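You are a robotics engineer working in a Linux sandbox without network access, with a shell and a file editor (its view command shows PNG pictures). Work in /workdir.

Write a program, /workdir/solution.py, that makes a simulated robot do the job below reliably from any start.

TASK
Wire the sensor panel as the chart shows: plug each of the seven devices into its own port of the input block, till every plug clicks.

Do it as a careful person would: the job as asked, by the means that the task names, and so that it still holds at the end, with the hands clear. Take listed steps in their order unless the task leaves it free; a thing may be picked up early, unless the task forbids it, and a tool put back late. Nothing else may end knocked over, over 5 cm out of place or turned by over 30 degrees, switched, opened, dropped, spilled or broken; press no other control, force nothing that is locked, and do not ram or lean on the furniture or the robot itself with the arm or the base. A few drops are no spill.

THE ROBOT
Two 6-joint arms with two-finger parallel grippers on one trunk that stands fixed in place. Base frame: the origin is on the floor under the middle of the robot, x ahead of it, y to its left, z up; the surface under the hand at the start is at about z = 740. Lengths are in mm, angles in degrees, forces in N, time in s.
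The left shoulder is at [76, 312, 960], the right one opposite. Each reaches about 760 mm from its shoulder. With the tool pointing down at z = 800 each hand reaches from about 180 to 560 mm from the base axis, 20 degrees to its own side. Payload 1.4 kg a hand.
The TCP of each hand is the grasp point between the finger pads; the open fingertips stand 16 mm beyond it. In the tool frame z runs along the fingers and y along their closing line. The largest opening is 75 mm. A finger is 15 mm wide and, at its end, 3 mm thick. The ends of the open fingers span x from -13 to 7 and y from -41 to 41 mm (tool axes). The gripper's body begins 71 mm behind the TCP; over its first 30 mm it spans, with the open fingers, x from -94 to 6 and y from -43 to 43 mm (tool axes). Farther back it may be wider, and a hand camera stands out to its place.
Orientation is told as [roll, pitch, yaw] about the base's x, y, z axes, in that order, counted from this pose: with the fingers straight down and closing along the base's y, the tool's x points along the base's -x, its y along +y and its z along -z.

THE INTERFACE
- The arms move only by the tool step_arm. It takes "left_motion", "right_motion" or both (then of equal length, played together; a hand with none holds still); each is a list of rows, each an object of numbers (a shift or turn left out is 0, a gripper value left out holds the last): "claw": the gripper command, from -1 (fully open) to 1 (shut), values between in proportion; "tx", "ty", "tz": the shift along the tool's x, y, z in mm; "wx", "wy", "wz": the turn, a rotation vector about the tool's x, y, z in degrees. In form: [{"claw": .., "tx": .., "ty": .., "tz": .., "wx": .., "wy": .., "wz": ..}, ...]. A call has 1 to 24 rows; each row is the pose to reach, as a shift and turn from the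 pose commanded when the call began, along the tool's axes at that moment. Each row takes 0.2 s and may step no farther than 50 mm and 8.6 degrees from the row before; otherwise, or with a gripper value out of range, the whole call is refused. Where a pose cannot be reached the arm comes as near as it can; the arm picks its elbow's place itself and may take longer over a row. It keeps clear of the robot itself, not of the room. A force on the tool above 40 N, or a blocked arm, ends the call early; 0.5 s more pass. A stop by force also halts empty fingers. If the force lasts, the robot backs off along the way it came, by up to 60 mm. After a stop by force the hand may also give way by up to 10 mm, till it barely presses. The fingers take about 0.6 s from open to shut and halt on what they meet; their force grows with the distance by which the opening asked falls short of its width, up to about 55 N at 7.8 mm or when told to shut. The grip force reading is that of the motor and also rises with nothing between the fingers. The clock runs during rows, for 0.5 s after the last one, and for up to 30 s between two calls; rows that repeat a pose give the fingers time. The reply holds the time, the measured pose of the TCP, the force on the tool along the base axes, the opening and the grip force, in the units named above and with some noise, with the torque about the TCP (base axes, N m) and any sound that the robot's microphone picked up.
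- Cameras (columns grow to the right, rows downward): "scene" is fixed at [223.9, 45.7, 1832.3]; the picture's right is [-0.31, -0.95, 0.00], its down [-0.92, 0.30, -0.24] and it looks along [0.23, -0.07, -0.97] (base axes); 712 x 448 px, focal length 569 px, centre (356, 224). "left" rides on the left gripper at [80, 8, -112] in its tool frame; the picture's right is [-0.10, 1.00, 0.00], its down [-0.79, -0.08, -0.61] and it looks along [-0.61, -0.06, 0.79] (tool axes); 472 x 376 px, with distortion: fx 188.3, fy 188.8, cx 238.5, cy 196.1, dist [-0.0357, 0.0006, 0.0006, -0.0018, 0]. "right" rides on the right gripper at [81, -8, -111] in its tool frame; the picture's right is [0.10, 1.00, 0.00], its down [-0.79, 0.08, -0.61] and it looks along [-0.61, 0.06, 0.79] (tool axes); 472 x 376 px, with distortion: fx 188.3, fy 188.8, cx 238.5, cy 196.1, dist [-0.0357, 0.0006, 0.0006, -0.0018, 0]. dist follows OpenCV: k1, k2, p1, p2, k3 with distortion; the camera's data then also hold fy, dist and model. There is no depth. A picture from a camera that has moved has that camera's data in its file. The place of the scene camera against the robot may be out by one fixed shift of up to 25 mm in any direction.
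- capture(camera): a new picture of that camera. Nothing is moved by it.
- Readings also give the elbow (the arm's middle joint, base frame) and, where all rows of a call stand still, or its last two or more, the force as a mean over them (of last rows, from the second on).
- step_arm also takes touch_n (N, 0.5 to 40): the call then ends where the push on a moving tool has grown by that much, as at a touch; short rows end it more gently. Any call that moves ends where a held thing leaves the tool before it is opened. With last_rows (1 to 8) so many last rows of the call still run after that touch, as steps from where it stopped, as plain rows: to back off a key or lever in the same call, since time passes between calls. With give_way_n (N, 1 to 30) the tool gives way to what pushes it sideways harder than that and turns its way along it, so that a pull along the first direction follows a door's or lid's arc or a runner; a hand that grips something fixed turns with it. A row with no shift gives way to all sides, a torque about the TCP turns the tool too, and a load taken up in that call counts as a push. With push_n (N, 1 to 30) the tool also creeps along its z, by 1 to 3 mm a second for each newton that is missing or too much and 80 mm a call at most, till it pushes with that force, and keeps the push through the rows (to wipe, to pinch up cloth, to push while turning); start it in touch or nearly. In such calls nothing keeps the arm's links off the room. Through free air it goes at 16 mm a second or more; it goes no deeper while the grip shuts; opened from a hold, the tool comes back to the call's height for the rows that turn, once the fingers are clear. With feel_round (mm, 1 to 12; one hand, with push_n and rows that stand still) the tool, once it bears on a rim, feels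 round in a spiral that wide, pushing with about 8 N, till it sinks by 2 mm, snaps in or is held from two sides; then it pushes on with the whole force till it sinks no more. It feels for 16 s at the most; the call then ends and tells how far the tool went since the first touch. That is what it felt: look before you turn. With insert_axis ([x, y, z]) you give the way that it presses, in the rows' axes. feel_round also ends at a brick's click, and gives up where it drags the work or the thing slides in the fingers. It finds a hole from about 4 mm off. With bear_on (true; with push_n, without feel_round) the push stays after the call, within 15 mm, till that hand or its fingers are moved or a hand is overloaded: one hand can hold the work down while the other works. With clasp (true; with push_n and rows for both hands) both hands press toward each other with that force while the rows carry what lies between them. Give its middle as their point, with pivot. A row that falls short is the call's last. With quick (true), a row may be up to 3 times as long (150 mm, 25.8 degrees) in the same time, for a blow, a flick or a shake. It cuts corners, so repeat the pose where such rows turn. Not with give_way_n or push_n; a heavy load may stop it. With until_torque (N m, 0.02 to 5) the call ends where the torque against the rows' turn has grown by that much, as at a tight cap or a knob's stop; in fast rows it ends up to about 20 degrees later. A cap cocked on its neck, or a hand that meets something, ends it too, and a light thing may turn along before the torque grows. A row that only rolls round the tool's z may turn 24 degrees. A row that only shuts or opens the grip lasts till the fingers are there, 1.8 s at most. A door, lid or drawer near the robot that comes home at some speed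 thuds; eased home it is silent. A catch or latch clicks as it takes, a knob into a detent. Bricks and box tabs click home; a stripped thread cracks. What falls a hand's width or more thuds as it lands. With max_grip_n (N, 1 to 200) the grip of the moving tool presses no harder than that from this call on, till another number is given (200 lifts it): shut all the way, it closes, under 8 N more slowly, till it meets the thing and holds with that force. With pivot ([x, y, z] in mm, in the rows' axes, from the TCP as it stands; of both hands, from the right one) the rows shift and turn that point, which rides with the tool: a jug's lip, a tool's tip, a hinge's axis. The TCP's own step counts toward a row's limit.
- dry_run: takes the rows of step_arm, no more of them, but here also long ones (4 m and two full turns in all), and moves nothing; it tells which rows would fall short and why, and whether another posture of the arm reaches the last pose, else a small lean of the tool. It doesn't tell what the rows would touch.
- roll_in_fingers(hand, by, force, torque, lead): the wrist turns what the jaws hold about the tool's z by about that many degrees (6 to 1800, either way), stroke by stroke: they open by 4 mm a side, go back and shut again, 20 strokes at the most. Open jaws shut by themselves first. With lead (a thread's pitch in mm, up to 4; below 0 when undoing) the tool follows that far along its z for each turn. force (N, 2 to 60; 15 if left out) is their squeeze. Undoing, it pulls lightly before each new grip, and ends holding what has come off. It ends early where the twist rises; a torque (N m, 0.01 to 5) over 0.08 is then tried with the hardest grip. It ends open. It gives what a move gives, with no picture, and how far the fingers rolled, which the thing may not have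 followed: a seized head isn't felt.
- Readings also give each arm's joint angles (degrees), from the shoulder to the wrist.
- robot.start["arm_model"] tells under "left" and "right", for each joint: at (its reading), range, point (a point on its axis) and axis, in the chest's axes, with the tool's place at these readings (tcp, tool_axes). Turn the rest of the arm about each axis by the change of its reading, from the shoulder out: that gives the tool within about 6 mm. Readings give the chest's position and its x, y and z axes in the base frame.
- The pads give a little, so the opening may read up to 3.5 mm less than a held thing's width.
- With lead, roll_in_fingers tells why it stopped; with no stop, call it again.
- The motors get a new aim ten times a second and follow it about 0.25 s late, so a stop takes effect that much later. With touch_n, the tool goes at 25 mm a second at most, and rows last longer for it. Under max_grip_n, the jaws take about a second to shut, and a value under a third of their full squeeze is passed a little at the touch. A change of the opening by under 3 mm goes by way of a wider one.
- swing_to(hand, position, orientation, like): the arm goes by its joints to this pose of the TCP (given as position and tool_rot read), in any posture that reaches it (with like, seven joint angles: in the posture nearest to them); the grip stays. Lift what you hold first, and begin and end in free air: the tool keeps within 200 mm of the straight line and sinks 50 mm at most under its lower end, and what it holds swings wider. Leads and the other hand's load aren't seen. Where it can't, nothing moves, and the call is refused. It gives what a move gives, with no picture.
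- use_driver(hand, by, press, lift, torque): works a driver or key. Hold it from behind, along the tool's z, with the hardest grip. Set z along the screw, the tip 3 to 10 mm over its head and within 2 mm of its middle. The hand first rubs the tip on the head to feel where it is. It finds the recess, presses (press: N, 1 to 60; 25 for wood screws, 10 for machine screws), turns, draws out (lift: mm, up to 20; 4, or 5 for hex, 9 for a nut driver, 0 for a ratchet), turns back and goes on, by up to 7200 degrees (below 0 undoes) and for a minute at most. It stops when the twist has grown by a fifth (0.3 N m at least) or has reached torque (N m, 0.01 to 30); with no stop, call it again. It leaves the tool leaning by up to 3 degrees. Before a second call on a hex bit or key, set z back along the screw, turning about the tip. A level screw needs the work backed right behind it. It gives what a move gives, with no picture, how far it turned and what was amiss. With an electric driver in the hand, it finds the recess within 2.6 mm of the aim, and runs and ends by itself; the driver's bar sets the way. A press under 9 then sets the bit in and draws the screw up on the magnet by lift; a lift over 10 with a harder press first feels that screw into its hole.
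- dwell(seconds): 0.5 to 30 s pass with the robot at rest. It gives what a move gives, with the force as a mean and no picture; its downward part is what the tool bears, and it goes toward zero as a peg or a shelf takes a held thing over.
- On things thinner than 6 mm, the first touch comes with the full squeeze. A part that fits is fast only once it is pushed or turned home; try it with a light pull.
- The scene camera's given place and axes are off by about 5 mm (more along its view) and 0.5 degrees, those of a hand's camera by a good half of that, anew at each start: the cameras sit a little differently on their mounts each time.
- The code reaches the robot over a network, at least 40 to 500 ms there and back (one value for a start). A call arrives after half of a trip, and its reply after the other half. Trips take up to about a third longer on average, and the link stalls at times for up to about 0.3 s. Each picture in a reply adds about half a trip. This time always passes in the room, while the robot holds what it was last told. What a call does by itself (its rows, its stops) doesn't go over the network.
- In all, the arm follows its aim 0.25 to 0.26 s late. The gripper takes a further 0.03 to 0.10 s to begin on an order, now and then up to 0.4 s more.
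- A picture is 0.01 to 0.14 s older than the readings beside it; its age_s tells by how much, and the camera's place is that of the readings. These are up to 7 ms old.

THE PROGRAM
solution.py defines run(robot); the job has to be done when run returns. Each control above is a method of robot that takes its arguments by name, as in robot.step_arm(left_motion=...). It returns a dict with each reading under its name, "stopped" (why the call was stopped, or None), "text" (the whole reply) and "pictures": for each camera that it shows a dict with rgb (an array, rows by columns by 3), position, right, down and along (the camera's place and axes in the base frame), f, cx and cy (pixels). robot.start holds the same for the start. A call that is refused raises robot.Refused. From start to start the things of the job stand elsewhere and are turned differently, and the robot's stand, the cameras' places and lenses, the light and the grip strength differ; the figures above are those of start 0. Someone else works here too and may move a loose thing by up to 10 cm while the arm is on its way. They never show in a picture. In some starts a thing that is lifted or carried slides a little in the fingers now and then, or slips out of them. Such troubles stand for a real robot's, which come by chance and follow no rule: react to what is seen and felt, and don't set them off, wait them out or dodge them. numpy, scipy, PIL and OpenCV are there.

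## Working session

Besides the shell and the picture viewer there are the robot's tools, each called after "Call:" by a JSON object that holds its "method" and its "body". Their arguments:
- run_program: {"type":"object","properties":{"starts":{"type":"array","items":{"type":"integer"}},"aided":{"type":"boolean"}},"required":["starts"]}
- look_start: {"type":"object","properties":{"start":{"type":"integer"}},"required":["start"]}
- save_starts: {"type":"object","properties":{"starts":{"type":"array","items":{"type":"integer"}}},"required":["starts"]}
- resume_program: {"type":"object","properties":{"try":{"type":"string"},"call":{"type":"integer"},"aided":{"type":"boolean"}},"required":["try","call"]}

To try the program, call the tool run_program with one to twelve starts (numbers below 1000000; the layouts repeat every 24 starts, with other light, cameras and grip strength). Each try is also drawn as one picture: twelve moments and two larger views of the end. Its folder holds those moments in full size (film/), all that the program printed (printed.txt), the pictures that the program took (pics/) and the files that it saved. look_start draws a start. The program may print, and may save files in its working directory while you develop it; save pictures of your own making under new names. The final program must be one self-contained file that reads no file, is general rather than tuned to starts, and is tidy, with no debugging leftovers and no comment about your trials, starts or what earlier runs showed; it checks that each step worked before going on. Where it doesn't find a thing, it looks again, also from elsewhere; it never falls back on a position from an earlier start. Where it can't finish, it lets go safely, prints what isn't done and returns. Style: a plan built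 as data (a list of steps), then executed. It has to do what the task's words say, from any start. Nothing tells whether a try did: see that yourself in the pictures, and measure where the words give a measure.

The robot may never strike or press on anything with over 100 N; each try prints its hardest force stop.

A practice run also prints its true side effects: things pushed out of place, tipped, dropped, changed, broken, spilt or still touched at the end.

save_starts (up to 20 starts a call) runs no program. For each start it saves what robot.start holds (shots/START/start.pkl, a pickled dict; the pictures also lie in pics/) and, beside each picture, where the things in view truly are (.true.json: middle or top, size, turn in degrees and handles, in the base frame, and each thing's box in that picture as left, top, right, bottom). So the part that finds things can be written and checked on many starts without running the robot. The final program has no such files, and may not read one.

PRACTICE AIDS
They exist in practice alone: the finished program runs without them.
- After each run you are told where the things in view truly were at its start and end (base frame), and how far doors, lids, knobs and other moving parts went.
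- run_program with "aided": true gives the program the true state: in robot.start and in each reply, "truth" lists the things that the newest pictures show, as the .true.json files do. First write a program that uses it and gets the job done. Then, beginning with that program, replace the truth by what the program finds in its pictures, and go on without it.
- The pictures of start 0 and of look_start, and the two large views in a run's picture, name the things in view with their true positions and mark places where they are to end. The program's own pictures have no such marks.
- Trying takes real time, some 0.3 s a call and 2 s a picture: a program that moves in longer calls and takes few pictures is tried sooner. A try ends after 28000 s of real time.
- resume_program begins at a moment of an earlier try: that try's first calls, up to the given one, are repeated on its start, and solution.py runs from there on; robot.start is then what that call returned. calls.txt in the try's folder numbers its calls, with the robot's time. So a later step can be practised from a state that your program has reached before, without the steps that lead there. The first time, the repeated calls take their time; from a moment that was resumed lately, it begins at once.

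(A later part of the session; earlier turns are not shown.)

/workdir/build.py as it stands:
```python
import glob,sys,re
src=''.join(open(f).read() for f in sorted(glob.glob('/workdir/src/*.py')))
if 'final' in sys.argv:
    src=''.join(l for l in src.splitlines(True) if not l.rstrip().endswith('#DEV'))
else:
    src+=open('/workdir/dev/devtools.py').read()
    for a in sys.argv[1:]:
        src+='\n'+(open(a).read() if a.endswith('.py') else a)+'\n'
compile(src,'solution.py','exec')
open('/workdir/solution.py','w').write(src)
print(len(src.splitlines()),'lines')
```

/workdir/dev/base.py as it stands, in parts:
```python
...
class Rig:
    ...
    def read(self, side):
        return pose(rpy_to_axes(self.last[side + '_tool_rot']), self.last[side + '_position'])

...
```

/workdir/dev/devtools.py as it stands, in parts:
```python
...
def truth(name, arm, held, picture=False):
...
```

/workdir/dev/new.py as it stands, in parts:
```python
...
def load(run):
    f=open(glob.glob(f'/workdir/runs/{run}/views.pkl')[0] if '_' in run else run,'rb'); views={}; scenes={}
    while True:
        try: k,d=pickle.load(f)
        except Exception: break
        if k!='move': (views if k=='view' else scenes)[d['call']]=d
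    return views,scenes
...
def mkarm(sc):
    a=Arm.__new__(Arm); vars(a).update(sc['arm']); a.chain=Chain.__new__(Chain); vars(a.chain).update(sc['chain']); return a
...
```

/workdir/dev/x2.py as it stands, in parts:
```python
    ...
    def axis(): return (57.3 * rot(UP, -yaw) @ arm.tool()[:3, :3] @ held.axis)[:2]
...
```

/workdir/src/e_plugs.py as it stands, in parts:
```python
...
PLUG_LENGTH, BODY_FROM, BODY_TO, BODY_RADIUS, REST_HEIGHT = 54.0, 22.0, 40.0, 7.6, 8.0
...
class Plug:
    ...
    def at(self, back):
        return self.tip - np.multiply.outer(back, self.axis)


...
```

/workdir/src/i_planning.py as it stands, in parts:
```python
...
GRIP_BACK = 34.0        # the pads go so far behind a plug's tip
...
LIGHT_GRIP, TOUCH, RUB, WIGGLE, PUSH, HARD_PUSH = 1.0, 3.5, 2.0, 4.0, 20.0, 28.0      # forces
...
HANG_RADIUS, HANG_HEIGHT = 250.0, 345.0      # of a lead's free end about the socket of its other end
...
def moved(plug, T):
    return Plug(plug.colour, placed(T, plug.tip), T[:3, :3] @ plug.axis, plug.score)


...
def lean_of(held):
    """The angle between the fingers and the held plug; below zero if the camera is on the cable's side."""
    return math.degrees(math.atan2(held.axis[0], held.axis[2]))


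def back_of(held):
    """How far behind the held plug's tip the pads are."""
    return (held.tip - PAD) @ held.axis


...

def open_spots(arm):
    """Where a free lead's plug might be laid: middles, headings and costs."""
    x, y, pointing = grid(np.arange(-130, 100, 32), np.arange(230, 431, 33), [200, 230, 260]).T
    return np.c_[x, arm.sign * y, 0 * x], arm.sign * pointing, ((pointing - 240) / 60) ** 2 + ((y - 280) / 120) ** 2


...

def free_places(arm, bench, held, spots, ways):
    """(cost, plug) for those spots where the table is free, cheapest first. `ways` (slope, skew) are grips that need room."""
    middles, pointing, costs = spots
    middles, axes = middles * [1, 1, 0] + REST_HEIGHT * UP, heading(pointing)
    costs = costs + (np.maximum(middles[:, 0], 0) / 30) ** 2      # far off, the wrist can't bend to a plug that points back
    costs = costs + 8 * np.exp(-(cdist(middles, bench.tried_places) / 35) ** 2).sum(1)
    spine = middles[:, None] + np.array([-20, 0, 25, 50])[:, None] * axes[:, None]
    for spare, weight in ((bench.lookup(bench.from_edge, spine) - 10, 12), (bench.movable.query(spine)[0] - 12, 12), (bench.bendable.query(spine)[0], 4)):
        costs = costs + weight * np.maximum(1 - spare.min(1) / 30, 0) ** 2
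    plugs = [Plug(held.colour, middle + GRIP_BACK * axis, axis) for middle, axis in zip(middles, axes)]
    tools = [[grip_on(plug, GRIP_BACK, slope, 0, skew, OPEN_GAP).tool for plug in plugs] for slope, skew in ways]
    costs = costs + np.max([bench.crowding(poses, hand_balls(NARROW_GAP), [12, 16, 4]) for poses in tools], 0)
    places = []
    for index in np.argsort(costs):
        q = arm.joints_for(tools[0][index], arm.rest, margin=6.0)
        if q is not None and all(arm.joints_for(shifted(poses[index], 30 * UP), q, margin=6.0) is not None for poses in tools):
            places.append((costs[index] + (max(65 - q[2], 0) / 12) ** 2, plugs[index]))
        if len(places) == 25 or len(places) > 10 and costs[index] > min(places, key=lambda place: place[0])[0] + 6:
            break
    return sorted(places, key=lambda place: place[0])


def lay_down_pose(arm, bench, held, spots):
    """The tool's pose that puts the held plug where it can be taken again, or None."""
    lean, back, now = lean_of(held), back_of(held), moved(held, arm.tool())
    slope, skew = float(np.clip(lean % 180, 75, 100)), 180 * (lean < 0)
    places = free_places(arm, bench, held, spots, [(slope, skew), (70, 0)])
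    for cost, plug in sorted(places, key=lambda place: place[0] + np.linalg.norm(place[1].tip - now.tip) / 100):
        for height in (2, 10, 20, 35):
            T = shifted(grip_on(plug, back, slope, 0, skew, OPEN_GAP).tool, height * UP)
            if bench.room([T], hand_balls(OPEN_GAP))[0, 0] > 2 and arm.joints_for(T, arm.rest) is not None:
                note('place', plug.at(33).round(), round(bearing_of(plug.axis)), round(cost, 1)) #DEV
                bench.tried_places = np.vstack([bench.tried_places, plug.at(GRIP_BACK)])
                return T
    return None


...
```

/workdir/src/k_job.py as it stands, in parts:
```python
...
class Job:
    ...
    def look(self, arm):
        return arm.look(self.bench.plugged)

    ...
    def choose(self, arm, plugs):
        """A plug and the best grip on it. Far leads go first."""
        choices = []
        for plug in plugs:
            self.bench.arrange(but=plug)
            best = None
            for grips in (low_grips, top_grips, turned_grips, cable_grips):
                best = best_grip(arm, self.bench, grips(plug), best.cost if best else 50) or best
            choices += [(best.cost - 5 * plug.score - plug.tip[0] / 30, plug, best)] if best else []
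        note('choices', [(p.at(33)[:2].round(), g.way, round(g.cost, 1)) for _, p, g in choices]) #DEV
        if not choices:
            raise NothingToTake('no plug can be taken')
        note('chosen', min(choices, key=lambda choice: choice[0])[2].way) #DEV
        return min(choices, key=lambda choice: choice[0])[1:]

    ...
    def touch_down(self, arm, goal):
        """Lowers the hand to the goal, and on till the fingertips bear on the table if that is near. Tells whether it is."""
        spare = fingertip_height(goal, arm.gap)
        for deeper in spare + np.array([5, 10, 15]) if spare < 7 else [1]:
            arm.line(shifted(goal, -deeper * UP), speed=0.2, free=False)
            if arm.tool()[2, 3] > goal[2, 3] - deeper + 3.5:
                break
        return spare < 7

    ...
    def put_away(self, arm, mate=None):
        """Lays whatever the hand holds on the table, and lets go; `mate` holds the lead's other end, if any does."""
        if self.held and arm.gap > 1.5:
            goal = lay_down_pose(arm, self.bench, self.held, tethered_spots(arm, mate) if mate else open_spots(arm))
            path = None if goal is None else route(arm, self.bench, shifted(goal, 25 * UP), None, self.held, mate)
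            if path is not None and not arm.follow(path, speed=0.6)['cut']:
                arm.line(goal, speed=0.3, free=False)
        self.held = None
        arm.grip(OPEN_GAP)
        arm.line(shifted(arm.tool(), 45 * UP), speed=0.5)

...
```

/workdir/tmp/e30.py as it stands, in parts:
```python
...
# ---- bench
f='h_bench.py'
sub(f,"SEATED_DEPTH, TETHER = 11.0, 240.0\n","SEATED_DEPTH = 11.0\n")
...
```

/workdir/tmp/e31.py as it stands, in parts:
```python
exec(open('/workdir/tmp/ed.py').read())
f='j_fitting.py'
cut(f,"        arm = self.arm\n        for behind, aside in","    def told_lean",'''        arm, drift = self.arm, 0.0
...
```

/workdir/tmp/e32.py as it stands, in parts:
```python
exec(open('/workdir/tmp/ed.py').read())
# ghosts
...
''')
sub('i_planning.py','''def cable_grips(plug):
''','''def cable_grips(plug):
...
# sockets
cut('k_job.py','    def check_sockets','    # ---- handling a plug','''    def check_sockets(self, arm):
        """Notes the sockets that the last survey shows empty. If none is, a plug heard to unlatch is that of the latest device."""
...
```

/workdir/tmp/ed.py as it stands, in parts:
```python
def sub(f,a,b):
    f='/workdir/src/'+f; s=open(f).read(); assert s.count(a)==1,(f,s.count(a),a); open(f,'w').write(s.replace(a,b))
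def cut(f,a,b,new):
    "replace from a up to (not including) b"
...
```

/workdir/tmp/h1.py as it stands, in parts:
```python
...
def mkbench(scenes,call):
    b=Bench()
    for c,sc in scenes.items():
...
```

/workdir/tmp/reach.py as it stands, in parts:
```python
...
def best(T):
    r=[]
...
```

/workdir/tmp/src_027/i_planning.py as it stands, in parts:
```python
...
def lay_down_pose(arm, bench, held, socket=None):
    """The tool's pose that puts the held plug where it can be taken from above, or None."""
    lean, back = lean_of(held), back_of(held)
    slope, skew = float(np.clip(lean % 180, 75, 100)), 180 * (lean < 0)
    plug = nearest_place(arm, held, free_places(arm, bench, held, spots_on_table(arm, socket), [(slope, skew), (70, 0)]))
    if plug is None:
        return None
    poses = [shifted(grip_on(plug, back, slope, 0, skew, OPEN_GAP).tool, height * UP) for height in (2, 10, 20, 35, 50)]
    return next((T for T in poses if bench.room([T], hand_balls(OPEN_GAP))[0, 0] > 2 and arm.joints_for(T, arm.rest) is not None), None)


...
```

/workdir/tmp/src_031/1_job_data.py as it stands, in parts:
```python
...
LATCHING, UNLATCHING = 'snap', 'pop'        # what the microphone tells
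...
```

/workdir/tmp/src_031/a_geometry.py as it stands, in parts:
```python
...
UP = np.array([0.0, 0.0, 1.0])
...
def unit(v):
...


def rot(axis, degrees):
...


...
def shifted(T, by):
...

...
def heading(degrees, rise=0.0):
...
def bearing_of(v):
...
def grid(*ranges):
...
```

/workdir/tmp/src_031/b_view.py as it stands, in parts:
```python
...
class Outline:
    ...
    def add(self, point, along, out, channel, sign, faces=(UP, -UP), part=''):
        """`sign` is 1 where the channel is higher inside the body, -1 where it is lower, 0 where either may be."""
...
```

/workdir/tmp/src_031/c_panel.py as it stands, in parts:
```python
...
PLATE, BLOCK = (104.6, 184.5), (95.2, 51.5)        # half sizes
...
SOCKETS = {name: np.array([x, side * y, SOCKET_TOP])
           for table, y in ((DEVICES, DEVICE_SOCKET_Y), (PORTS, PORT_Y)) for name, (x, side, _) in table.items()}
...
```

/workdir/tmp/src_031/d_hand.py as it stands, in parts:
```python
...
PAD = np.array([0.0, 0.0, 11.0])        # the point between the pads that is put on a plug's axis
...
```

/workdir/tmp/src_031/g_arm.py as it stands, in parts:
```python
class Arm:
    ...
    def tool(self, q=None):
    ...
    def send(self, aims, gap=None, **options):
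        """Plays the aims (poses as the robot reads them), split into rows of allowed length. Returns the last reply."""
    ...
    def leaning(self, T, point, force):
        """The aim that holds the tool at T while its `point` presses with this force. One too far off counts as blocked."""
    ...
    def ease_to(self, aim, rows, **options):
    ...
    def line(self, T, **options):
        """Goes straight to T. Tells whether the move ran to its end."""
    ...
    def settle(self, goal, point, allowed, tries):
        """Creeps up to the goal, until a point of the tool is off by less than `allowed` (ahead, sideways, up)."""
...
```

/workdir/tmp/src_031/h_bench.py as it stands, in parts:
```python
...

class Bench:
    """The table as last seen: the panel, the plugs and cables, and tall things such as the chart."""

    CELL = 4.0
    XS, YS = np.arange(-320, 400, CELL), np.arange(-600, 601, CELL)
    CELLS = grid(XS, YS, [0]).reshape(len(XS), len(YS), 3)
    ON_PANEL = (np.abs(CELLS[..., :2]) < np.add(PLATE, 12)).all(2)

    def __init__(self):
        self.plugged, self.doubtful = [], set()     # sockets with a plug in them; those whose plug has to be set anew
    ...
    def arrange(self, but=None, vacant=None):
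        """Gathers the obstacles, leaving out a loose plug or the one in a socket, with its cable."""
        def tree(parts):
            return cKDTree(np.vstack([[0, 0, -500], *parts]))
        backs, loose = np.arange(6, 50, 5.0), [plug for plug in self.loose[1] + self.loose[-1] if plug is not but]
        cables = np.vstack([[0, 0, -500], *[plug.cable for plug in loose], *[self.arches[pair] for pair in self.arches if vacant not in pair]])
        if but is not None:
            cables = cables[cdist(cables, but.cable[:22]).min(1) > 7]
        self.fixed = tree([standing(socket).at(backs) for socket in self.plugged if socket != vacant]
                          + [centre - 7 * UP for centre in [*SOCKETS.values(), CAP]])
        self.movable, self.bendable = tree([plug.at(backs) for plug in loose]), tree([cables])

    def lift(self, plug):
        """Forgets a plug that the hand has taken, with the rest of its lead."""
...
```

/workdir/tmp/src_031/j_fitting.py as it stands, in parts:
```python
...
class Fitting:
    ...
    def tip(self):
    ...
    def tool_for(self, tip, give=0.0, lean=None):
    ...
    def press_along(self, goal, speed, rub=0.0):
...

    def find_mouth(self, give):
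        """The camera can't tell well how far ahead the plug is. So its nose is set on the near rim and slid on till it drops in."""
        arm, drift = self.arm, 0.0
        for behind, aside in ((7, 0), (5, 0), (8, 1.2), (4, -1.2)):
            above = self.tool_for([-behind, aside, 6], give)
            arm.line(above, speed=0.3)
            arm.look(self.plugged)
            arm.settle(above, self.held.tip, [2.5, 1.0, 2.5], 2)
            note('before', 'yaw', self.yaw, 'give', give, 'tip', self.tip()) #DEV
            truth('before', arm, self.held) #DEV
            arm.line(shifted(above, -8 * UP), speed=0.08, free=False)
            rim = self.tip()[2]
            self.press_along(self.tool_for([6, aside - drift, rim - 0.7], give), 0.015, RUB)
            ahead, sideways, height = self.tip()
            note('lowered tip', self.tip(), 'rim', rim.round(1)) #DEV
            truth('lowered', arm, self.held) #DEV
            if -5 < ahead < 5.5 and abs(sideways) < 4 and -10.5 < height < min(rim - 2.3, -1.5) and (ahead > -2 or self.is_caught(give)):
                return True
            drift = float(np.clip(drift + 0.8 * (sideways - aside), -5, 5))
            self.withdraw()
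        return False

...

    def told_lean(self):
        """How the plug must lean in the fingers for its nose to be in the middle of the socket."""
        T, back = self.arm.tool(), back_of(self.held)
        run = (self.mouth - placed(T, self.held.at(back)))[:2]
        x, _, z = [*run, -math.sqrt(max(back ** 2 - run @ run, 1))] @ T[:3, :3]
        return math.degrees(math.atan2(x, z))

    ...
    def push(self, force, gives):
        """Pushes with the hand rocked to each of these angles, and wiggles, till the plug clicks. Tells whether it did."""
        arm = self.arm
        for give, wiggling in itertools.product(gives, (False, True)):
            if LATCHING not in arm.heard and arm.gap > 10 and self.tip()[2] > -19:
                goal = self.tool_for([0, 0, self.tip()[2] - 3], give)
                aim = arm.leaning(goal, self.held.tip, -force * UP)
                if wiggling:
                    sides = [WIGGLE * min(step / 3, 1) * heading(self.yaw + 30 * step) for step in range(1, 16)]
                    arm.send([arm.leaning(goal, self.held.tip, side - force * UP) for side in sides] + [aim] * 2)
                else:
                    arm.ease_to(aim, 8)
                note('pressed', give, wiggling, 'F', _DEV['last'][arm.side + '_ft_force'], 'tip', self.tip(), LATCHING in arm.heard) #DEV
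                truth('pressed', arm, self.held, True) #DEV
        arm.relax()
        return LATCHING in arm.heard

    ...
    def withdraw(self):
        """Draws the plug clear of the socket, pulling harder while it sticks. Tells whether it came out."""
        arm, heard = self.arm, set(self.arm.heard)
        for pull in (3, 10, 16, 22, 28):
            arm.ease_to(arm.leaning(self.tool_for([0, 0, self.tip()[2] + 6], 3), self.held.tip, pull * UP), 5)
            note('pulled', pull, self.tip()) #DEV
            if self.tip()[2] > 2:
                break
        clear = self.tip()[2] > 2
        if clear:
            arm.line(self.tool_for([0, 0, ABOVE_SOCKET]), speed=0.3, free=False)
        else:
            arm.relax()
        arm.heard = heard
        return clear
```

```bash
cd /workdir; cat > tmp/e32b.py <<'E'
exec(open('/workdir/tmp/ed.py').read())
cut('j_fitting.py','    def find_mouth','    def told_lean','''    def wiggle(self, goal, circling, force):
        """Presses down, and round in a circle, with these forces."""
        sides = [circling * min(step / 3, 1) * heading(self.yaw + 30 * step) for step in range(1, 16)] + [np.zeros(3)] * 2
        self.arm.send([self.arm.leaning(goal, self.held.tip, side - force * UP) for side in sides])

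    def find_mouth(self, give):
        """The camera can't tell well how far ahead the plug is. So its nose is set on the near rim and slid on till it drops in."""
        arm, drift = self.arm, -2 * math.sin(math.radians(self.yaw))        # a sweep across the arm's reach strays sideways
        for behind, aside in ((7, 0), (5, 0), (8, 1.2), (4, -1.2)):
            above = self.tool_for([-behind, aside, 6], give)
            arm.line(above, speed=0.3)
            arm.look(self.plugged)
            arm.settle(above, self.held.tip, [2.5, 1.0, 2.5], 2)
            note('before', 'yaw', self.yaw, 'give', give, 'tip', self.tip()) #DEV
            truth('before', arm, self.held) #DEV
            arm.line(shifted(above, -8 * UP), speed=0.08, free=False)
            _, sideways, rim = self.tip()
            self.press_along(self.tool_for([6, aside - drift - 0.7 * (sideways - aside), rim - 0.7], give), 0.015, RUB)
            ahead, sideways, height = self.tip()
            note('lowered tip', self.tip(), 'rim', rim.round(1)) #DEV
            truth('lowered', arm, self.held) #DEV
            sunk = min(rim - 2.3, -1.5)
            if -4 < ahead < 5.5 and abs(sideways) < 2.5 and sunk <= height < rim - 1:
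                self.wiggle(self.tool_for([ahead / 2, sideways / 2, height - 1], give), 1.5, 2 * TOUCH)
                arm.look(self.plugged)
                ahead, sideways, height = self.tip()
                note('stirred', self.tip()) #DEV
            if -8 < ahead < 5.2 and abs(sideways) < 4 and -10.5 < height < sunk and (ahead > -2 or self.is_caught(give)):
                return True
            drift = float(np.clip(drift + 0.8 * (sideways - aside), -5, 5))
            self.withdraw()
        return False

    def is_caught(self, give):
        """A nose that has dropped beside the socket, not into it, can be drawn back freely."""
        before = self.tip()
        self.press_along(self.tool_for(before - [7, 0, 0.7], give), 0.04, -0.7 * RUB)
        note('back test', before, self.tip()) #DEV
        back, _, down = before - self.tip()
        if back > 7.5 or down > 3.5:
            return False
        self.press_along(self.tool_for(before - [0, 0, 0.7], give), 0.1)
        return True

''')
cut('j_fitting.py',"        for give, wiggling in itertools.product(gives, (False, True)):","                note('pressed'",'''        for give, wiggling in list(itertools.product(gives, (False, True)))[:-1]:
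            if LATCHING not in arm.heard and arm.gap > 10 and self.tip()[2] > -25:
                goal = self.tool_for([0, 0, self.tip()[2] - 3], give)
                if wiggling:
                    self.wiggle(goal, WIGGLE, PUSH)
                else:
                    arm.ease_to(arm.leaning(goal, self.held.tip, -force * UP), 8)
''')
sub('j_fitting.py',"""            arm.ease_to(arm.leaning(self.tool_for([0, 0, self.tip()[2] + 6], 3), self.held.tip, pull * UP), 5)
""","""            higher = self.tip() - np.clip(self.tip(), [-3, -3, -6], [3, 3, -6])
            arm.ease_to(arm.leaning(self.tool_for(higher, 3), self.held.tip, pull * UP), 5)
""")
sub('k_job.py',"""            arm.line(shifted(goal, -deeper * UP), speed=0.2, free=False)
            if arm""","""            if not arm.line(shifted(goal, -deeper * UP), speed=0.2, free=False):
                arm.line(shifted(goal, -spare * (spare < 7) * UP), speed=0.2, free=False)
            if arm""")
# restless leads
sub('h_bench.py','''class Bench:
''','''def is_restless(plug):
    """A lead that lies nearer than the panel and points past it has nothing to stop it if it is brushed."""
    x, y, _ = plug.at(30)
    return x < -PLATE[0] and plug.axis[1] * y < 0


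class Bench:
''')
sub('h_bench.py','''        self.movable, self.bendable = tree([plug.at(backs) for plug in loose]), tree([cables])
''','''        self.movable, self.bendable = tree([plug.at(backs) for plug in loose]), tree([cables])
        self.restless = tree([part for plug in loose if is_restless(plug) for part in (plug.at(backs), plug.cable)])
''')
cut('i_planning.py','def open_spots','def free_places','''def open_spots(arm, here):
    """Where a free lead's plug, now here, might be laid: middles, headings, costs, and from where the lead is dragged to them."""
    x, y, pointing = grid(np.arange(-130, 100, 32), np.arange(230, 431, 33), [200, 230, 260]).T
    middles = np.c_[x, arm.sign * y, 0 * x]
    costs = ((pointing - 240) / 60) ** 2 + ((y - 280) / 120) ** 2 + np.linalg.norm((middles - here)[:, :2], axis=1) / 50
    return middles, arm.sign * pointing, costs, here


def tethered_spots(arm, socket):
    """The same for a lead whose cable arches from the socket to the table and curls on from there."""
    bearing = np.arange(39, 160, 6)
    pointing = arm.sign * (bearing + 42)
    middles = SOCKETS[socket] + 130 * heading(arm.sign * bearing) + 61 * heading(pointing)
    return middles, pointing, ((bearing - 87) / 35) ** 2, SOCKETS[socket] + HANG_RADIUS * unit(middles - SOCKETS[socket])


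def relay_spots(arm):
    """The same for a lead that the other arm is to have: in front of the panel, on that arm's side."""
    x, y, pointing = grid([-175, -160, -145], np.arange(0, 181, 30), [230, 260]).T
    middles = np.c_[x, -arm.sign * y, 0 * x]
    return middles, arm.sign * pointing, ((y - 180) / 60) ** 2, middles


''')
sub('i_planning.py','''    middles, pointing, costs = spots
''','''    middles, pointing, costs, origins = spots
''')
sub('i_planning.py','''    plugs = [Plug(held.colour, middle + GRIP_BACK * axis, axis) for middle''','''    trail = np.hstack([spine, np.linspace(middles, np.broadcast_to(origins, middles.shape) * [1, 1, 0] + REST_HEIGHT * UP, 6, axis=1)])
    costs = costs + 25 * np.maximum(1 - bench.restless.query(trail)[0].min(1) / 55, 0) ** 2
    costs = costs + 1.5 * (bench.bendable.query(trail[:, 5:])[0] < 15).sum(1)
    plugs = [Plug(held.colour, middle + GRIP_BACK * axis, axis) for middle''')
sub('i_planning.py','''    lean, back, now = lean_of(held), back_of(held), moved(held, arm.tool())
''','''    lean, back = lean_of(held), back_of(held)
''')
sub('i_planning.py','''    places = free_places(arm, bench, held, spots, [(slope, skew), (70, 0)])
    for cost, plug in sorted(places, key=lambda place: place[0] + np.linalg.norm(place[1].tip - now.tip) / 100):
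''','''    for cost, plug in free_places(arm, bench, held, spots, [(slope, skew), (70, 0)]):
''')
sub('k_job.py',"tethered_spots(arm, mate) if mate else open_spots(arm))","tethered_spots(arm, mate) if mate else open_spots(arm, arm.tool()[:3, 3]))")
sub('k_job.py','''"""A plug and the best grip on it. Far leads go first."""''','''"""A plug and the best grip on it. Leads that might slide away go first, then far ones."""''')
sub('k_job.py',"choices += [(best.cost - 5 * plug.score - plug.tip[0] / 30, plug, best)] if best else []","""urgency = 5 * plug.score + plug.tip[0] / 30 + 12 * (is_restless(plug) and plug.axis[0] < 0.1)
            choices += [(best.cost - urgency, plug, best)] if best else []""")
E
python3 tmp/e32b.py; cat > tmp/q3.py <<'E'
exec(open('/workdir/dev/new.py').read())
exec(open('/workdir/tmp/h1.py').read().split('if __name__')[0])
import re
notes=[]
def note(*a): notes.append(a)
for d in sorted(glob.glob('/workdir/runs/031*')):
    run=d.split('/')[-1]; views,scenes=load(run); del views
    done=set(); out=[]
    for c,sc in scenes.items():
        if sc['side'] in done: continue
        done.add(sc['side']); arm=mkarm(sc); b=mkbench(scenes,c); sock='NETWORK' if arm.sign>0 else 'SUPPLY'
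        b.loose[arm.sign]=[p for p in b.loose[arm.sign] if p.colour=='yellow']; b.arrange()
        rest=[tuple(p.at(30)[:2].round().astype(int).tolist())+(round(bearing_of(p.axis)),) for p in b.loose[arm.sign] if is_restless(p)]
        ax=rot([0,1,0],59)@UP; held=Plug('green',PAD+34*ax,ax)
        pl=free_places(arm,b,held,tethered_spots(arm,sock),[(70,0)])
        job=Job.__new__(Job); job.bench=b
        p,g=job.choose(arm,b.loose[arm.sign])
        out.append(f"{rest} hang {pl[0][1].at(34)[:2].round()} {pl[0][0]:.0f} first {p.at(30)[:2].round()} {g.cost:.0f}")
    print(run[-2:],*out,sep='\n   ')
E
python3 tmp/q3.py
```

```text
24
   [(-156, 180, -101), (-115, 172, -101), (-132, 279, -81), (-174, 272, -78)] hang [-58. 253.] 39 first [-156.  180.] 1
   [(-157, -172, 95), (-115, -168, 95)] hang [ -70. -238.] 32 first [-157. -172.] 0
25
   [(-173, 136, -72), (-133, 149, -73), (-150, 247, -98), (-108, 242, -98)] hang [-13. 287.] 33 first [-150.  247.] 0
   [(-159, -265, 83), (-117, -270, 83)] hang [  22. -301.] 15 first [  38. -233.] 0
26
   [(-137, 138, -87), (-178, 134, -86)] hang [-44. 266.] 31 first [-137.  138.] 0
   [(-106, -233, 120), (-143, -253, 120)] hang [-106. -153.] 35 first [-106. -233.] 0
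27
   [(-123, 305, -78), (-164, 296, -77), (-157, 164, -82), (-116, 169, -83)] hang [-44. 266.] 36 first [ 46. 297.] 0
   [(-125, -146, 80), (-166, -139, 80)] hang [ -58. -253.] 11 first [  37. -251.] 0
28
   [(-196, 248, -93), (-154, 247, -92)] hang [-29. 277.] 22 first [-154.  247.] 0
   [(-171, -204, 108), (-131, -191, 108)] hang [  78. -308.] 12 first [-131. -191.] 0
29
   [(-165, 119, -99), (-123, 113, -99)] hang [-90. 207.] 62 first [-165.  119.] 0
   [(-132, -239, 90), (-174, -239, 90)] hang [ -44. -266.] 17 first [-132. -239.] 0
30
   [(-141, 209, -82), (-182, 203, -82)] hang [-29. 277.] 39 first [ 36. 259.] 0
   [(-142, -267, 71), (-181, -254, 70)] hang [ -70. -238.] 30 first [  36. -226.] 0
31
   [(-153, 198, -86), (-195, 194, -85)] hang [  4. 295.] 14 first [-153.  198.] 0
   [(-109, -256, 74), (-149, -244, 73)] hang [ -44. -266.] 21 first [  38. -279.] 0
32
   [(-164, 142, -75), (-123, 154, -75), (-168, 257, -68), (-129, 273, -69)] hang [-29. 277.] 5 first [ 26. 253.] 0
   [(-119, -264, 81)] hang [ -90. -207.] 34 first [  37. -251.] 0
33
   [(-136, 302, -101), (-177, 309, -100), (-132, 167, -88), (-174, 164, -87)] hang [  4. 295.] 14 first [-132.  167.] 1
   [(-140, -188, 81), (-181, -181, 81)] hang [ -58. -253.] 8 first [  38. -252.] 0
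34
   [(-125, 166, -101), (-167, 173, -101)] hang [-13. 287.] 21 first [-125.  166.] 5
   [(-127, -124, 60), (-164, -104, 60)] hang [ -58. -253.] 7 first [  37. -251.] 0
35
   [(-138, 203, -76), (-179, 192, -76)] hang [-70. 238.] 42 first [  1. 232.] 0
   [(-136, -234, 75), (-176, -223, 75)] hang [ -58. -253.] 9 first [  37. -251.] 0
```

```bash
cd /workdir; python3 build.py "CALL_LIMIT=1400"
```

```text
2057 lines
```

Call:
{"method": "run_program", "body": {"starts": [36,37,38,39,40,41,42,43,44,45,46,47]}}

```text
start 36: the program ran to its end; ended at 2084 s after 892 calls; force stops 0; side effects: none; picture: runs/032_start36/film.png
truly, at the start (base frame, mm): green lead middle [583.0, 303.0, 743.0]; green plug middle [599.0, 208.0, 748.0], turned -1.0 degrees; green plug middle [557.0, 210.0, 748.0], turned -1.0 degrees; yellow lead middle [449.0, 359.0, 743.0]; yellow plug middle [515.0, 288.0, 748.0], turned 32.0 degrees; yellow plug middle [479.0, 267.0, 748.0], turned 32.0 degrees; yellow lead middle [366.0, 225.0, 752.0]; yellow plug middle [352.0, 129.0, 748.0], turned -19.0 degrees; yellow plug middle [317.0, 148.0, 748.0], turned -25.0 degrees; yellow lead middle [380.0, 317.0, 743.0]; yellow plug middle [394.0, 221.0, 748.0], turned -2.0 degrees; yellow plug middle [352.0, 224.0, 748.0], turned -2.0 degrees; black lead middle [666.0, -361.0, 743.0]; black plug middle [632.0, -271.0, 748.0], turned 36.0 degrees; black plug middle [597.0, -294.0, 748.0], turned 36.0 degrees; yellow lead middle [482.0, -359.0, 743.0]
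truly, at the end (base frame, mm): green lead middle [542.0, 78.0, 809.0]; green plug middle [548.0, 6.0, 792.0], turned 0.0 degrees; green plug middle [547.0, 113.0, 792.0], turned -179.0 degrees; yellow lead middle [497.0, 71.0, 835.0]; yellow plug middle [499.0, 112.0, 792.0], turned 139.0 degrees; yellow plug middle [452.0, 6.0, 792.0], turned 126.0 degrees; yellow lead middle [399.0, 67.0, 829.0]; yellow plug middle [404.0, 6.0, 792.0], turned 132.0 degrees; yellow plug middle [404.0, 113.0, 792.0], turned 122.0 degrees; yellow lead middle [511.0, 66.0, 833.0]; yellow plug middle [451.0, 113.0, 792.0], turned -170.0 degrees; yellow plug middle [499.0, 6.0, 792.0], turned 139.0 degrees; black lead middle [542.0, -109.0, 810.0]; black plug middle [548.0, -37.0, 792.0], turned -132.0 degrees; black plug middle [547.0, -143.0, 792.0], turned 49.0 degrees; yellow lead middle [509.0, -92.0, 825.0]

start 37: the program ran to its end; ended at 2184 s after 990 calls; force stops 0; side effects: none; picture: runs/032_start37/film.png
truly, at the start (base frame, mm): green lead middle [606.0, 382.0, 743.0]; green plug middle [632.0, 289.0, 748.0], turned 5.0 degrees; green plug middle [590.0, 287.0, 748.0], turned 5.0 degrees; yellow lead middle [487.0, 424.0, 743.0]; yellow plug middle [517.0, 332.0, 748.0], turned 8.0 degrees; yellow plug middle [475.0, 328.0, 748.0], turned 8.0 degrees; yellow lead middle [336.0, 292.0, 743.0]; yellow plug middle [354.0, 197.0, 748.0], turned 1.0 degrees; yellow plug middle [312.0, 199.0, 748.0], turned 1.0 degrees; yellow lead middle [355.0, 368.0, 744.0]; yellow plug middle [369.0, 272.0, 748.0], turned -1.0 degrees; yellow plug middle [327.0, 276.0, 748.0], turned -7.0 degrees; black lead middle [637.0, -302.0, 743.0]; black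 plug middle [666.0, -210.0, 748.0], turned -3.0 degrees; black plug middle [624.0, -206.0, 748.0], turned -3.0 degrees; yellow lead middle [491.0, -297.0, 743.0]
truly, at the end (base frame, mm): green lead middle [549.0, 130.0, 820.0]; green plug middle [548.0, 56.0, 792.0], turned 8.0 degrees; green plug middle [547.0, 163.0, 792.0], turned -180.0 degrees; yellow lead middle [464.0, 121.0, 822.0]; yellow plug middle [499.0, 163.0, 792.0], turned 133.0 degrees; yellow plug middle [451.0, 56.0, 792.0], turned 3.0 degrees; yellow lead middle [484.0, 110.0, 818.0]; yellow plug middle [499.0, 56.0, 792.0], turned 170.0 degrees; yellow plug middle [451.0, 163.0, 792.0], turned -179.0 degrees; yellow lead middle [440.0, 109.0, 839.0]; yellow plug middle [403.0, 56.0, 792.0], turned -52.0 degrees; yellow plug middle [403.0, 163.0, 792.0], turned 13.0 degrees; black lead middle [572.0, -28.0, 804.0]; black plug middle [548.0, 15.0, 792.0], turned -56.0 degrees; black plug middle [547.0, -93.0, 792.0], turned 118.0 degrees; yellow lead middle [474.0, -48.0, 837.0]

start 38: the program ran to its end; ended at 1237 s after 597 calls; force stops 0; side effects: none; picture: runs/032_start38/film.png
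truly, at the start (base frame, mm): green lead middle [611.0, 292.0, 743.0]; green plug middle [631.0, 198.0, 748.0], turned 1.0 degrees; green plug middle [589.0, 199.0, 748.0], turned 1.0 degrees; yellow lead middle [488.0, 345.0, 743.0]; yellow plug middle [513.0, 251.0, 748.0], turned 4.0 degrees; yellow plug middle [471.0, 250.0, 748.0], turned 4.0 degrees; yellow lead middle [361.0, 233.0, 743.0]; yellow plug middle [336.0, 146.0, 748.0], turned -15.0 degrees; yellow plug middle [296.0, 158.0, 748.0], turned -15.0 degrees; yellow lead middle [277.0, 337.0, 743.0]; yellow plug middle [331.0, 257.0, 748.0], turned 23.0 degrees; yellow plug middle [291.0, 242.0, 748.0], turned 23.0 degrees; black lead middle [682.0, -349.0, 743.0]; black plug middle [679.0, -253.0, 748.0], turned 16.0 degrees; black plug middle [638.0, -263.0, 748.0], turned 16.0 degrees; yellow lead middle [491.0, -357.0, 743.0]
truly, at the end (base frame, mm): green lead middle [552.0, 78.0, 808.0]; green plug middle [548.0, 6.0, 792.0], turned -58.0 degrees; green plug middle [547.0, 113.0, 792.0], turned -173.0 degrees; yellow lead middle [503.0, 55.0, 815.0]; yellow plug middle [450.0, 113.0, 792.0], turned -170.0 degrees; yellow plug middle [499.0, 6.0, 792.0], turned 131.0 degrees; yellow lead middle [440.0, 58.0, 835.0]; yellow plug middle [403.0, 113.0, 792.0], turned -166.0 degrees; yellow plug middle [403.0, 6.0, 792.0], turned 129.0 degrees; yellow lead middle [506.0, 45.0, 844.0]; yellow plug middle [499.0, 113.0, 792.0], turned 137.0 degrees; yellow plug middle [451.0, 6.0, 792.0], turned 127.0 degrees; black lead middle [583.0, -83.0, 837.0]; black plug middle [547.0, -36.0, 792.0], turned -116.0 degrees; black plug middle [547.0, -143.0, 792.0], turned 50.0 degrees; yellow lead middle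 [478.0, -75.0, 837.0]

start 39: the program ran to its end; ended at 1335 s after 653 calls; force stops 0; side effects: none; picture: runs/032_start39/film.png
truly, at the start (base frame, mm): green lead middle [616.0, 338.0, 743.0]; green plug middle [603.0, 243.0, 748.0], turned -18.0 degrees; green plug middle [564.0, 257.0, 748.0], turned -18.0 degrees; yellow lead middle [491.0, 327.0, 743.0]; yellow plug middle [512.0, 233.0, 748.0], turned 2.0 degrees; yellow plug middle [470.0, 233.0, 748.0], turned 2.0 degrees; yellow lead middle [407.0, 327.0, 743.0]; yellow plug middle [428.0, 233.0, 748.0], turned 2.0 degrees; yellow plug middle [386.0, 233.0, 748.0], turned 2.0 degrees; yellow lead middle [289.0, 353.0, 743.0]; yellow plug middle [328.0, 265.0, 748.0], turned 13.0 degrees; yellow plug middle [287.0, 257.0, 748.0], turned 13.0 degrees; black lead middle [627.0, -303.0, 743.0]; black plug middle [638.0, -207.0, 748.0], turned 8.0 degrees; black plug middle [596.0, -211.0, 748.0], turned 8.0 degrees; yellow lead middle [491.0, -357.0, 743.0]
truly, at the end (base frame, mm): green lead middle [546.0, 79.0, 813.0]; green plug middle [548.0, 6.0, 792.0], turned 8.0 degrees; green plug middle [547.0, 112.0, 792.0], turned 164.0 degrees; yellow lead middle [511.0, 60.0, 830.0]; yellow plug middle [451.0, 113.0, 792.0], turned -168.0 degrees; yellow plug middle [499.0, 6.0, 792.0], turned 129.0 degrees; yellow lead middle [487.0, 79.0, 834.0]; yellow plug middle [499.0, 113.0, 792.0], turned 138.0 degrees; yellow plug middle [452.0, 6.0, 792.0], turned 128.0 degrees; yellow lead middle [442.0, 56.0, 844.0]; yellow plug middle [403.0, 113.0, 792.0], turned -171.0 degrees; yellow plug middle [403.0, 6.0, 792.0], turned 128.0 degrees; black lead middle [590.0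, -89.0, 819.0]; black plug middle [546.0, -36.0, 792.0], turned -48.0 degrees; black plug middle [547.0, -143.0, 792.0], turned 41.0 degrees; yellow lead middle [459.0, -113.0, 824.0]

start 40: the program ran to its end; ended at 1406 s after 675 calls; force stops 0; side effects: none; picture: runs/032_start40/film.png
truly, at the start (base frame, mm): green lead middle [617.0, 403.0, 743.0]; green plug middle [629.0, 307.0, 748.0], turned -3.0 degrees; green plug middle [587.0, 311.0, 748.0], turned -3.0 degrees; yellow lead middle [492.0, 379.0, 743.0]; yellow plug middle [524.0, 288.0, 748.0], turned 9.0 degrees; yellow plug middle [483.0, 283.0, 748.0], turned 9.0 degrees; yellow lead middle [397.0, 358.0, 743.0]; yellow plug middle [429.0, 267.0, 748.0], turned 9.0 degrees; yellow plug middle [388.0, 262.0, 748.0], turned 9.0 degrees; yellow lead middle [295.0, 350.0, 743.0]; yellow plug middle [327.0, 259.0, 748.0], turned 9.0 degrees; yellow plug middle [285.0, 254.0, 748.0], turned 9.0 degrees; black lead middle [582.0, -289.0, 743.0]; black plug middle [595.0, -193.0, 748.0], turned 7.0 degrees; black plug middle [553.0, -197.0, 748.0], turned 7.0 degrees; yellow lead middle [491.0, -307.0, 743.0]
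truly, at the end (base frame, mm): green lead middle [567.0, 125.0, 831.0]; green plug middle [547.0, 56.0, 792.0], turned -57.0 degrees; green plug middle [547.0, 163.0, 792.0], turned -173.0 degrees; yellow lead middle [511.0, 109.0, 837.0]; yellow plug middle [450.0, 163.0, 792.0], turned -169.0 degrees; yellow plug middle [499.0, 56.0, 792.0], turned -164.0 degrees; yellow lead middle [505.0, 94.0, 847.0]; yellow plug middle [499.0, 163.0, 792.0], turned 136.0 degrees; yellow plug middle [451.0, 56.0, 792.0], turned 127.0 degrees; yellow lead middle [442.0, 106.0, 837.0]; yellow plug middle [403.0, 163.0, 792.0], turned -169.0 degrees; yellow plug middle [404.0, 56.0, 792.0], turned 127.0 degrees; black lead middle [544.0, -59.0, 808.0]; black plug middle [548.0, 13.0, 792.0], turned -121.0 degrees; black plug middle [547.0, -93.0, 792.0], turned 51.0 degrees; yellow lead middle [474.0, -46.0, 838.0]

start 41: the program ran to its end; ended at 1587 s after 759 calls; force stops 1, the hardest at 40 N; side effects: none; picture: runs/032_start41/film.png
truly, at the start (base frame, mm): green lead middle [599.0, 439.0, 743.0]; green plug middle [659.0, 363.0, 748.0], turned 27.0 degrees; green plug middle [621.0, 345.0, 748.0], turned 27.0 degrees; yellow lead middle [535.0, 405.0, 743.0]; yellow plug middle [562.0, 312.0, 748.0], turned 5.0 degrees; yellow plug middle [520.0, 310.0, 748.0], turned 5.0 degrees; yellow lead middle [459.0, 418.0, 743.0]; yellow plug middle [443.0, 323.0, 748.0], turned -20.0 degrees; yellow plug middle [404.0, 338.0, 748.0], turned -20.0 degrees; yellow lead middle [303.0, 304.0, 743.0]; yellow plug middle [353.0, 221.0, 748.0], turned 21.0 degrees; yellow plug middle [313.0, 208.0, 748.0], turned 20.0 degrees; black lead middle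 [607.0, -273.0, 743.0]; black plug middle [652.0, -187.0, 748.0], turned -13.0 degrees; black plug middle [611.0, -177.0, 748.0], turned -13.0 degrees; yellow lead middle [491.0, -257.0, 743.0]
truly, at the end (base frame, mm): green lead middle [545.0, 178.0, 811.0]; green plug middle [548.0, 106.0, 792.0], turned -12.0 degrees; green plug middle [547.0, 213.0, 792.0], turned -178.0 degrees; yellow lead middle [502.0, 168.0, 816.0]; yellow plug middle [499.0, 106.0, 792.0], turned -47.0 degrees; yellow plug middle [451.0, 213.0, 792.0], turned -169.0 degrees; yellow lead middle [475.0, 185.0, 832.0]; yellow plug middle [499.0, 213.0, 792.0], turned 137.0 degrees; yellow plug middle [451.0, 106.0, 792.0], turned 128.0 degrees; yellow lead middle [439.0, 151.0, 837.0]; yellow plug middle [403.0, 213.0, 792.0], turned -169.0 degrees; yellow plug middle [403.0, 106.0, 792.0], turned 69.0 degrees; black lead middle [546.0, -9.0, 808.0]; black plug middle [548.0, 64.0, 792.0], turned -122.0 degrees; black plug middle [547.0, -43.0, 792.0], turned 49.0 degrees; yellow lead middle [462.0, 33.0, 869.0]

start 42: the program ran to its end; ended at 1568 s after 625 calls; force stops 0; side effects: none; picture: runs/032_start42/film.png
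truly, at the start (base frame, mm): green lead middle [522.0, 235.0, 743.0]; green plug middle [560.0, 147.0, 748.0], turned 13.0 degrees; green plug middle [519.0, 139.0, 748.0], turned 13.0 degrees; yellow lead middle [438.0, 237.0, 743.0]; yellow plug middle [470.0, 146.0, 748.0], turned 8.0 degrees; yellow plug middle [428.0, 141.0, 748.0], turned 8.0 degrees; yellow lead middle [361.0, 224.0, 743.0]; yellow plug middle [384.0, 130.0, 748.0], turned 3.0 degrees; yellow plug middle [342.0, 129.0, 748.0], turned 3.0 degrees; yellow lead middle [249.0, 217.0, 743.0]; yellow plug middle [286.0, 128.0, 748.0], turned 12.0 degrees; yellow plug middle [245.0, 121.0, 748.0], turned 12.0 degrees; black lead middle [534.0, -437.0, 743.0]; black plug middle [567.0, -346.0, 748.0], turned -6.0 degrees; black plug middle [526.0, -340.0, 748.0], turned -6.0 degrees; yellow lead middle [441.0, -457.0, 743.0]
truly, at the end (base frame, mm): green lead middle [536.0, -45.0, 834.0]; green plug middle [497.0, 13.0, 792.0], turned 176.0 degrees; green plug middle [498.0, -95.0, 792.0], turned 129.0 degrees; yellow lead middle [459.0, -38.0, 826.0]; yellow plug middle [401.0, 13.0, 792.0], turned -175.0 degrees; yellow plug middle [449.0, -94.0, 792.0], turned 141.0 degrees; yellow lead middle [456.0, -57.0, 842.0]; yellow plug middle [449.0, 13.0, 792.0], turned 136.0 degrees; yellow plug middle [401.0, -94.0, 792.0], turned 116.0 degrees; yellow lead middle [387.0, -50.0, 829.0]; yellow plug middle [352.0, 13.0, 792.0], turned 167.0 degrees; yellow plug middle [352.0, -93.0, 792.0], turned 100.0 degrees; black lead middle [531.0, -177.0, 829.0]; black plug middle [497.0, -243.0, 792.0], turned 41.0 degrees; black plug middle [497.0, -136.0, 792.0], turned -173.0 degrees; yellow lead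 middle [422.0, -174.0, 841.0]

start 43: the program ran to its end; ended at 1578 s after 754 calls; force stops 0; side effects: none; picture: runs/032_start43/film.png
truly, at the start (base frame, mm): green lead middle [615.0, 360.0, 743.0]; green plug middle [642.0, 267.0, 748.0], turned 6.0 degrees; green plug middle [600.0, 265.0, 748.0], turned 6.0 degrees; yellow lead middle [510.0, 299.0, 743.0]; yellow plug middle [545.0, 209.0, 748.0], turned 11.0 degrees; yellow plug middle [504.0, 203.0, 748.0], turned 11.0 degrees; yellow lead middle [395.0, 293.0, 743.0]; yellow plug middle [440.0, 208.0, 748.0], turned 18.0 degrees; yellow plug middle [400.0, 196.0, 748.0], turned 18.0 degrees; yellow lead middle [340.0, 366.0, 743.0]; yellow plug middle [342.0, 269.0, 748.0], turned -9.0 degrees; yellow plug middle [301.0, 278.0, 748.0], turned -10.0 degrees; black lead middle [585.0, -343.0, 743.0]; black plug middle [600.0, -247.0, 748.0], turned 6.0 degrees; black plug middle [558.0, -250.0, 748.0], turned 6.0 degrees; yellow lead middle [496.0, -350.0, 743.0]
truly, at the end (base frame, mm): green lead middle [584.0, 46.0, 810.0]; green plug middle [548.0, 6.0, 792.0], turned -89.0 degrees; green plug middle [547.0, 113.0, 792.0], turned 163.0 degrees; yellow lead middle [504.0, 52.0, 810.0]; yellow plug middle [451.0, 113.0, 792.0], turned -171.0 degrees; yellow plug middle [499.0, 6.0, 792.0], turned 132.0 degrees; yellow lead middle [398.0, 60.0, 828.0]; yellow plug middle [403.0, 7.0, 792.0], turned -8.0 degrees; yellow plug middle [402.0, 113.0, 792.0], turned -170.0 degrees; yellow lead middle [468.0, 78.0, 821.0]; yellow plug middle [451.0, 7.0, 792.0], turned -51.0 degrees; yellow plug middle [499.0, 113.0, 792.0], turned 135.0 degrees; black lead middle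 [544.0, -110.0, 809.0]; black plug middle [548.0, -37.0, 792.0], turned -120.0 degrees; black plug middle [547.0, -143.0, 792.0], turned 43.0 degrees; yellow lead middle [480.0, -57.0, 839.0]

start 44: the program ran to its end; ended at 2223 s after 1039 calls; force stops 1, the hardest at 40 N; side effects: none; picture: runs/032_start44/film.png
truly, at the start (base frame, mm): green lead middle [616.0, 221.0, 743.0]; green plug middle [635.0, 127.0, 748.0], turned 1.0 degrees; green plug middle [593.0, 128.0, 748.0], turned 1.0 degrees; yellow lead middle [516.0, 308.0, 743.0]; yellow plug middle [527.0, 213.0, 748.0], turned -4.0 degrees; yellow plug middle [485.0, 217.0, 748.0], turned -4.0 degrees; yellow lead middle [298.0, 197.0, 743.0]; yellow plug middle [320.0, 103.0, 748.0], turned 3.0 degrees; yellow plug middle [278.0, 103.0, 748.0], turned 3.0 degrees; yellow lead middle [302.0, 322.0, 743.0]; yellow plug middle [351.0, 239.0, 748.0], turned 20.0 degrees; yellow plug middle [311.0, 226.0, 748.0], turned 18.0 degrees; black lead middle [568.0, -424.0, 743.0]; black plug middle [622.0, -344.0, 748.0], turned -19.0 degrees; black plug middle [583.0, -328.0, 748.0], turned -19.0 degrees; yellow lead middle [484.0, -428.0, 743.0]
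truly, at the end (base frame, mm): green lead middle [544.0, 30.0, 812.0]; green plug middle [548.0, -44.0, 792.0], turned 8.0 degrees; green plug middle [546.0, 63.0, 792.0], turned -157.0 degrees; yellow lead middle [393.0, 5.0, 808.0]; yellow plug middle [402.0, -44.0, 792.0], turned -111.0 degrees; yellow plug middle [403.0, 63.0, 792.0], turned -75.0 degrees; yellow lead middle [509.0, 18.0, 816.0]; yellow plug middle [499.0, -44.0, 792.0], turned -43.0 degrees; yellow plug middle [451.0, 63.0, 792.0], turned -147.0 degrees; yellow lead middle [499.0, -1.0, 815.0]; yellow plug middle [499.0, 63.0, 792.0], turned -170.0 degrees; yellow plug middle [450.0, -44.0, 792.0], turned 59.0 degrees; black lead middle [586.0, -137.0, 840.0]; black plug middle [547.0, -193.0, 792.0], turned 40.0 degrees; black plug middle [547.0, -86.0, 792.0], turned 104.0 degrees; yellow lead middle [503.0, -135.0, 812.0]

start 45: the program ran to its end; ended at 1695 s after 772 calls; force stops 0; side effects: none; picture: runs/032_start45/film.png
truly, at the start (base frame, mm): green lead middle [593.0, 353.0, 743.0]; green plug middle [616.0, 260.0, 748.0], turned 4.0 degrees; green plug middle [574.0, 258.0, 748.0], turned 4.0 degrees; yellow lead middle [514.0, 355.0, 743.0]; yellow plug middle [525.0, 259.0, 748.0], turned -4.0 degrees; yellow plug middle [483.0, 264.0, 748.0], turned -4.0 degrees; yellow lead middle [376.0, 315.0, 743.0]; yellow plug middle [431.0, 236.0, 748.0], turned 24.0 degrees; yellow plug middle [392.0, 220.0, 748.0], turned 24.0 degrees; yellow lead middle [302.0, 353.0, 743.0]; yellow plug middle [327.0, 260.0, 748.0], turned 5.0 degrees; yellow plug middle [286.0, 258.0, 748.0], turned 5.0 degrees; black lead middle [596.0, -388.0, 743.0];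 black plug middle [624.0, -296.0, 748.0], turned -2.0 degrees; black plug middle [582.0, -293.0, 748.0], turned -2.0 degrees; yellow lead middle [491.0, -357.0, 743.0]
truly, at the end (base frame, mm): green lead middle [551.0, 70.0, 809.0]; green plug middle [546.0, 7.0, 792.0], turned -106.0 degrees; green plug middle [547.0, 113.0, 792.0], turned -171.0 degrees; yellow lead middle [435.0, 63.0, 853.0]; yellow plug middle [403.0, 113.0, 792.0], turned -113.0 degrees; yellow plug middle [403.0, 6.0, 792.0], turned 137.0 degrees; yellow lead middle [505.0, 44.0, 813.0]; yellow plug middle [451.0, 6.0, 792.0], turned -50.0 degrees; yellow plug middle [499.0, 113.0, 792.0], turned 137.0 degrees; yellow lead middle [440.0, 36.0, 821.0]; yellow plug middle [450.0, 113.0, 792.0], turned -172.0 degrees; yellow plug middle [498.0, 6.0, 792.0], turned 56.0 degrees; black lead middle [546.0, -109.0, 813.0]; black plug middle [547.0, -36.0, 792.0], turned -127.0 degrees; black plug middle [547.0, -143.0, 792.0], turned 41.0 degrees; yellow lead middle [474.0, -100.0, 837.0]

start 46: the program ran to its end; ended at 1960 s after 961 calls; force stops 0; side effects: none; picture: runs/032_start46/film.png
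truly, at the start (base frame, mm): green lead middle [565.0, 341.0, 743.0]; green plug middle [609.0, 255.0, 748.0], turned 17.0 degrees; green plug middle [569.0, 244.0, 748.0], turned 17.0 degrees; yellow lead middle [495.0, 325.0, 743.0]; yellow plug middle [516.0, 231.0, 748.0], turned 2.0 degrees; yellow plug middle [474.0, 231.0, 748.0], turned 2.0 degrees; yellow lead middle [339.0, 242.0, 743.0]; yellow plug middle [358.0, 147.0, 748.0], turned 1.0 degrees; yellow plug middle [316.0, 148.0, 748.0], turned 1.0 degrees; yellow lead middle [383.0, 318.0, 744.0]; yellow plug middle [393.0, 223.0, 748.0], turned -5.0 degrees; yellow plug middle [351.0, 227.0, 749.0], turned -9.0 degrees; black lead middle [663.0, -369.0, 743.0]; black plug middle [644.0, -274.0, 748.0], turned 26.0 degrees; black plug middle [606.0, -291.0, 748.0], turned 26.0 degrees; yellow lead middle [481.0, -374.0, 743.0]
truly, at the end (base frame, mm): green lead middle [585.0, 58.0, 834.0]; green plug middle [547.0, 113.0, 792.0], turned -178.0 degrees; green plug middle [547.0, 6.0, 792.0], turned 121.0 degrees; yellow lead middle [480.0, 36.0, 815.0]; yellow plug middle [450.0, 6.0, 792.0], turned -60.0 degrees; yellow plug middle [499.0, 113.0, 792.0], turned 109.0 degrees; yellow lead middle [485.0, 30.0, 821.0]; yellow plug middle [499.0, 7.0, 792.0], turned -65.0 degrees; yellow plug middle [451.0, 112.0, 793.0], turned -76.0 degrees; yellow lead middle [447.0, 59.0, 845.0]; yellow plug middle [403.0, 113.0, 792.0], turned -10.0 degrees; yellow plug middle [403.0, 6.0, 792.0], turned -53.0 degrees; black lead middle [586.0, -87.0, 841.0]; black plug middle [546.0, -143.0, 792.0], turned 43.0 degrees; black plug middle [547.0, -36.0, 792.0], turned 101.0 degrees; yellow lead middle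 [430.0, -98.0, 869.0]

start 47: the program ran to its end; ended at 2018 s after 824 calls; force stops 1, the hardest at 40 N; side effects: none; picture: runs/032_start47/film.png
truly, at the start (base frame, mm): green lead middle [629.0, 298.0, 743.0]; green plug middle [643.0, 203.0, 748.0], turned -2.0 degrees; green plug middle [602.0, 206.0, 748.0], turned -2.0 degrees; yellow lead middle [512.0, 251.0, 743.0]; yellow plug middle [548.0, 161.0, 748.0], turned 11.0 degrees; yellow plug middle [506.0, 154.0, 748.0], turned 11.0 degrees; yellow lead middle [384.0, 239.0, 743.0]; yellow plug middle [445.0, 165.0, 748.0], turned 29.0 degrees; yellow plug middle [408.0, 146.0, 748.0], turned 29.0 degrees; yellow lead middle [298.0, 152.0, 743.0]; yellow plug middle [330.0, 61.0, 748.0], turned 9.0 degrees; yellow plug middle [289.0, 56.0, 748.0], turned 9.0 degrees; black lead middle [605.0, -436.0, 743.0]; black plug middle [617.0, -341.0, 748.0], turned 7.0 degrees; black plug middle [575.0, -345.0, 748.0], turned 7.0 degrees; yellow lead middle [485.0, -432.0, 743.0]
truly, at the end (base frame, mm): green lead middle [546.0, 27.0, 809.0]; green plug middle [547.0, -44.0, 792.0], turned -35.0 degrees; green plug middle [548.0, 63.0, 792.0], turned -171.0 degrees; yellow lead middle [497.0, -11.0, 811.0]; yellow plug middle [451.0, 63.0, 792.0], turned -169.0 degrees; yellow plug middle [500.0, -44.0, 792.0], turned 126.0 degrees; yellow lead middle [484.0, 26.0, 834.0]; yellow plug middle [452.0, -44.0, 792.0], turned 14.0 degrees; yellow plug middle [499.0, 63.0, 792.0], turned 133.0 degrees; yellow lead middle [442.0, 6.0, 840.0]; yellow plug middle [403.0, 63.0, 792.0], turned -168.0 degrees; yellow plug middle [403.0, -44.0, 792.0], turned 137.0 degrees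; black lead middle [543.0, -157.0, 803.0]; black plug middle [548.0, -87.0, 792.0], turned -144.0 degrees; black plug middle [548.0, -193.0, 792.0], turned 86.0 degrees; yellow lead middle [462.0, -159.0, 831.0]
```

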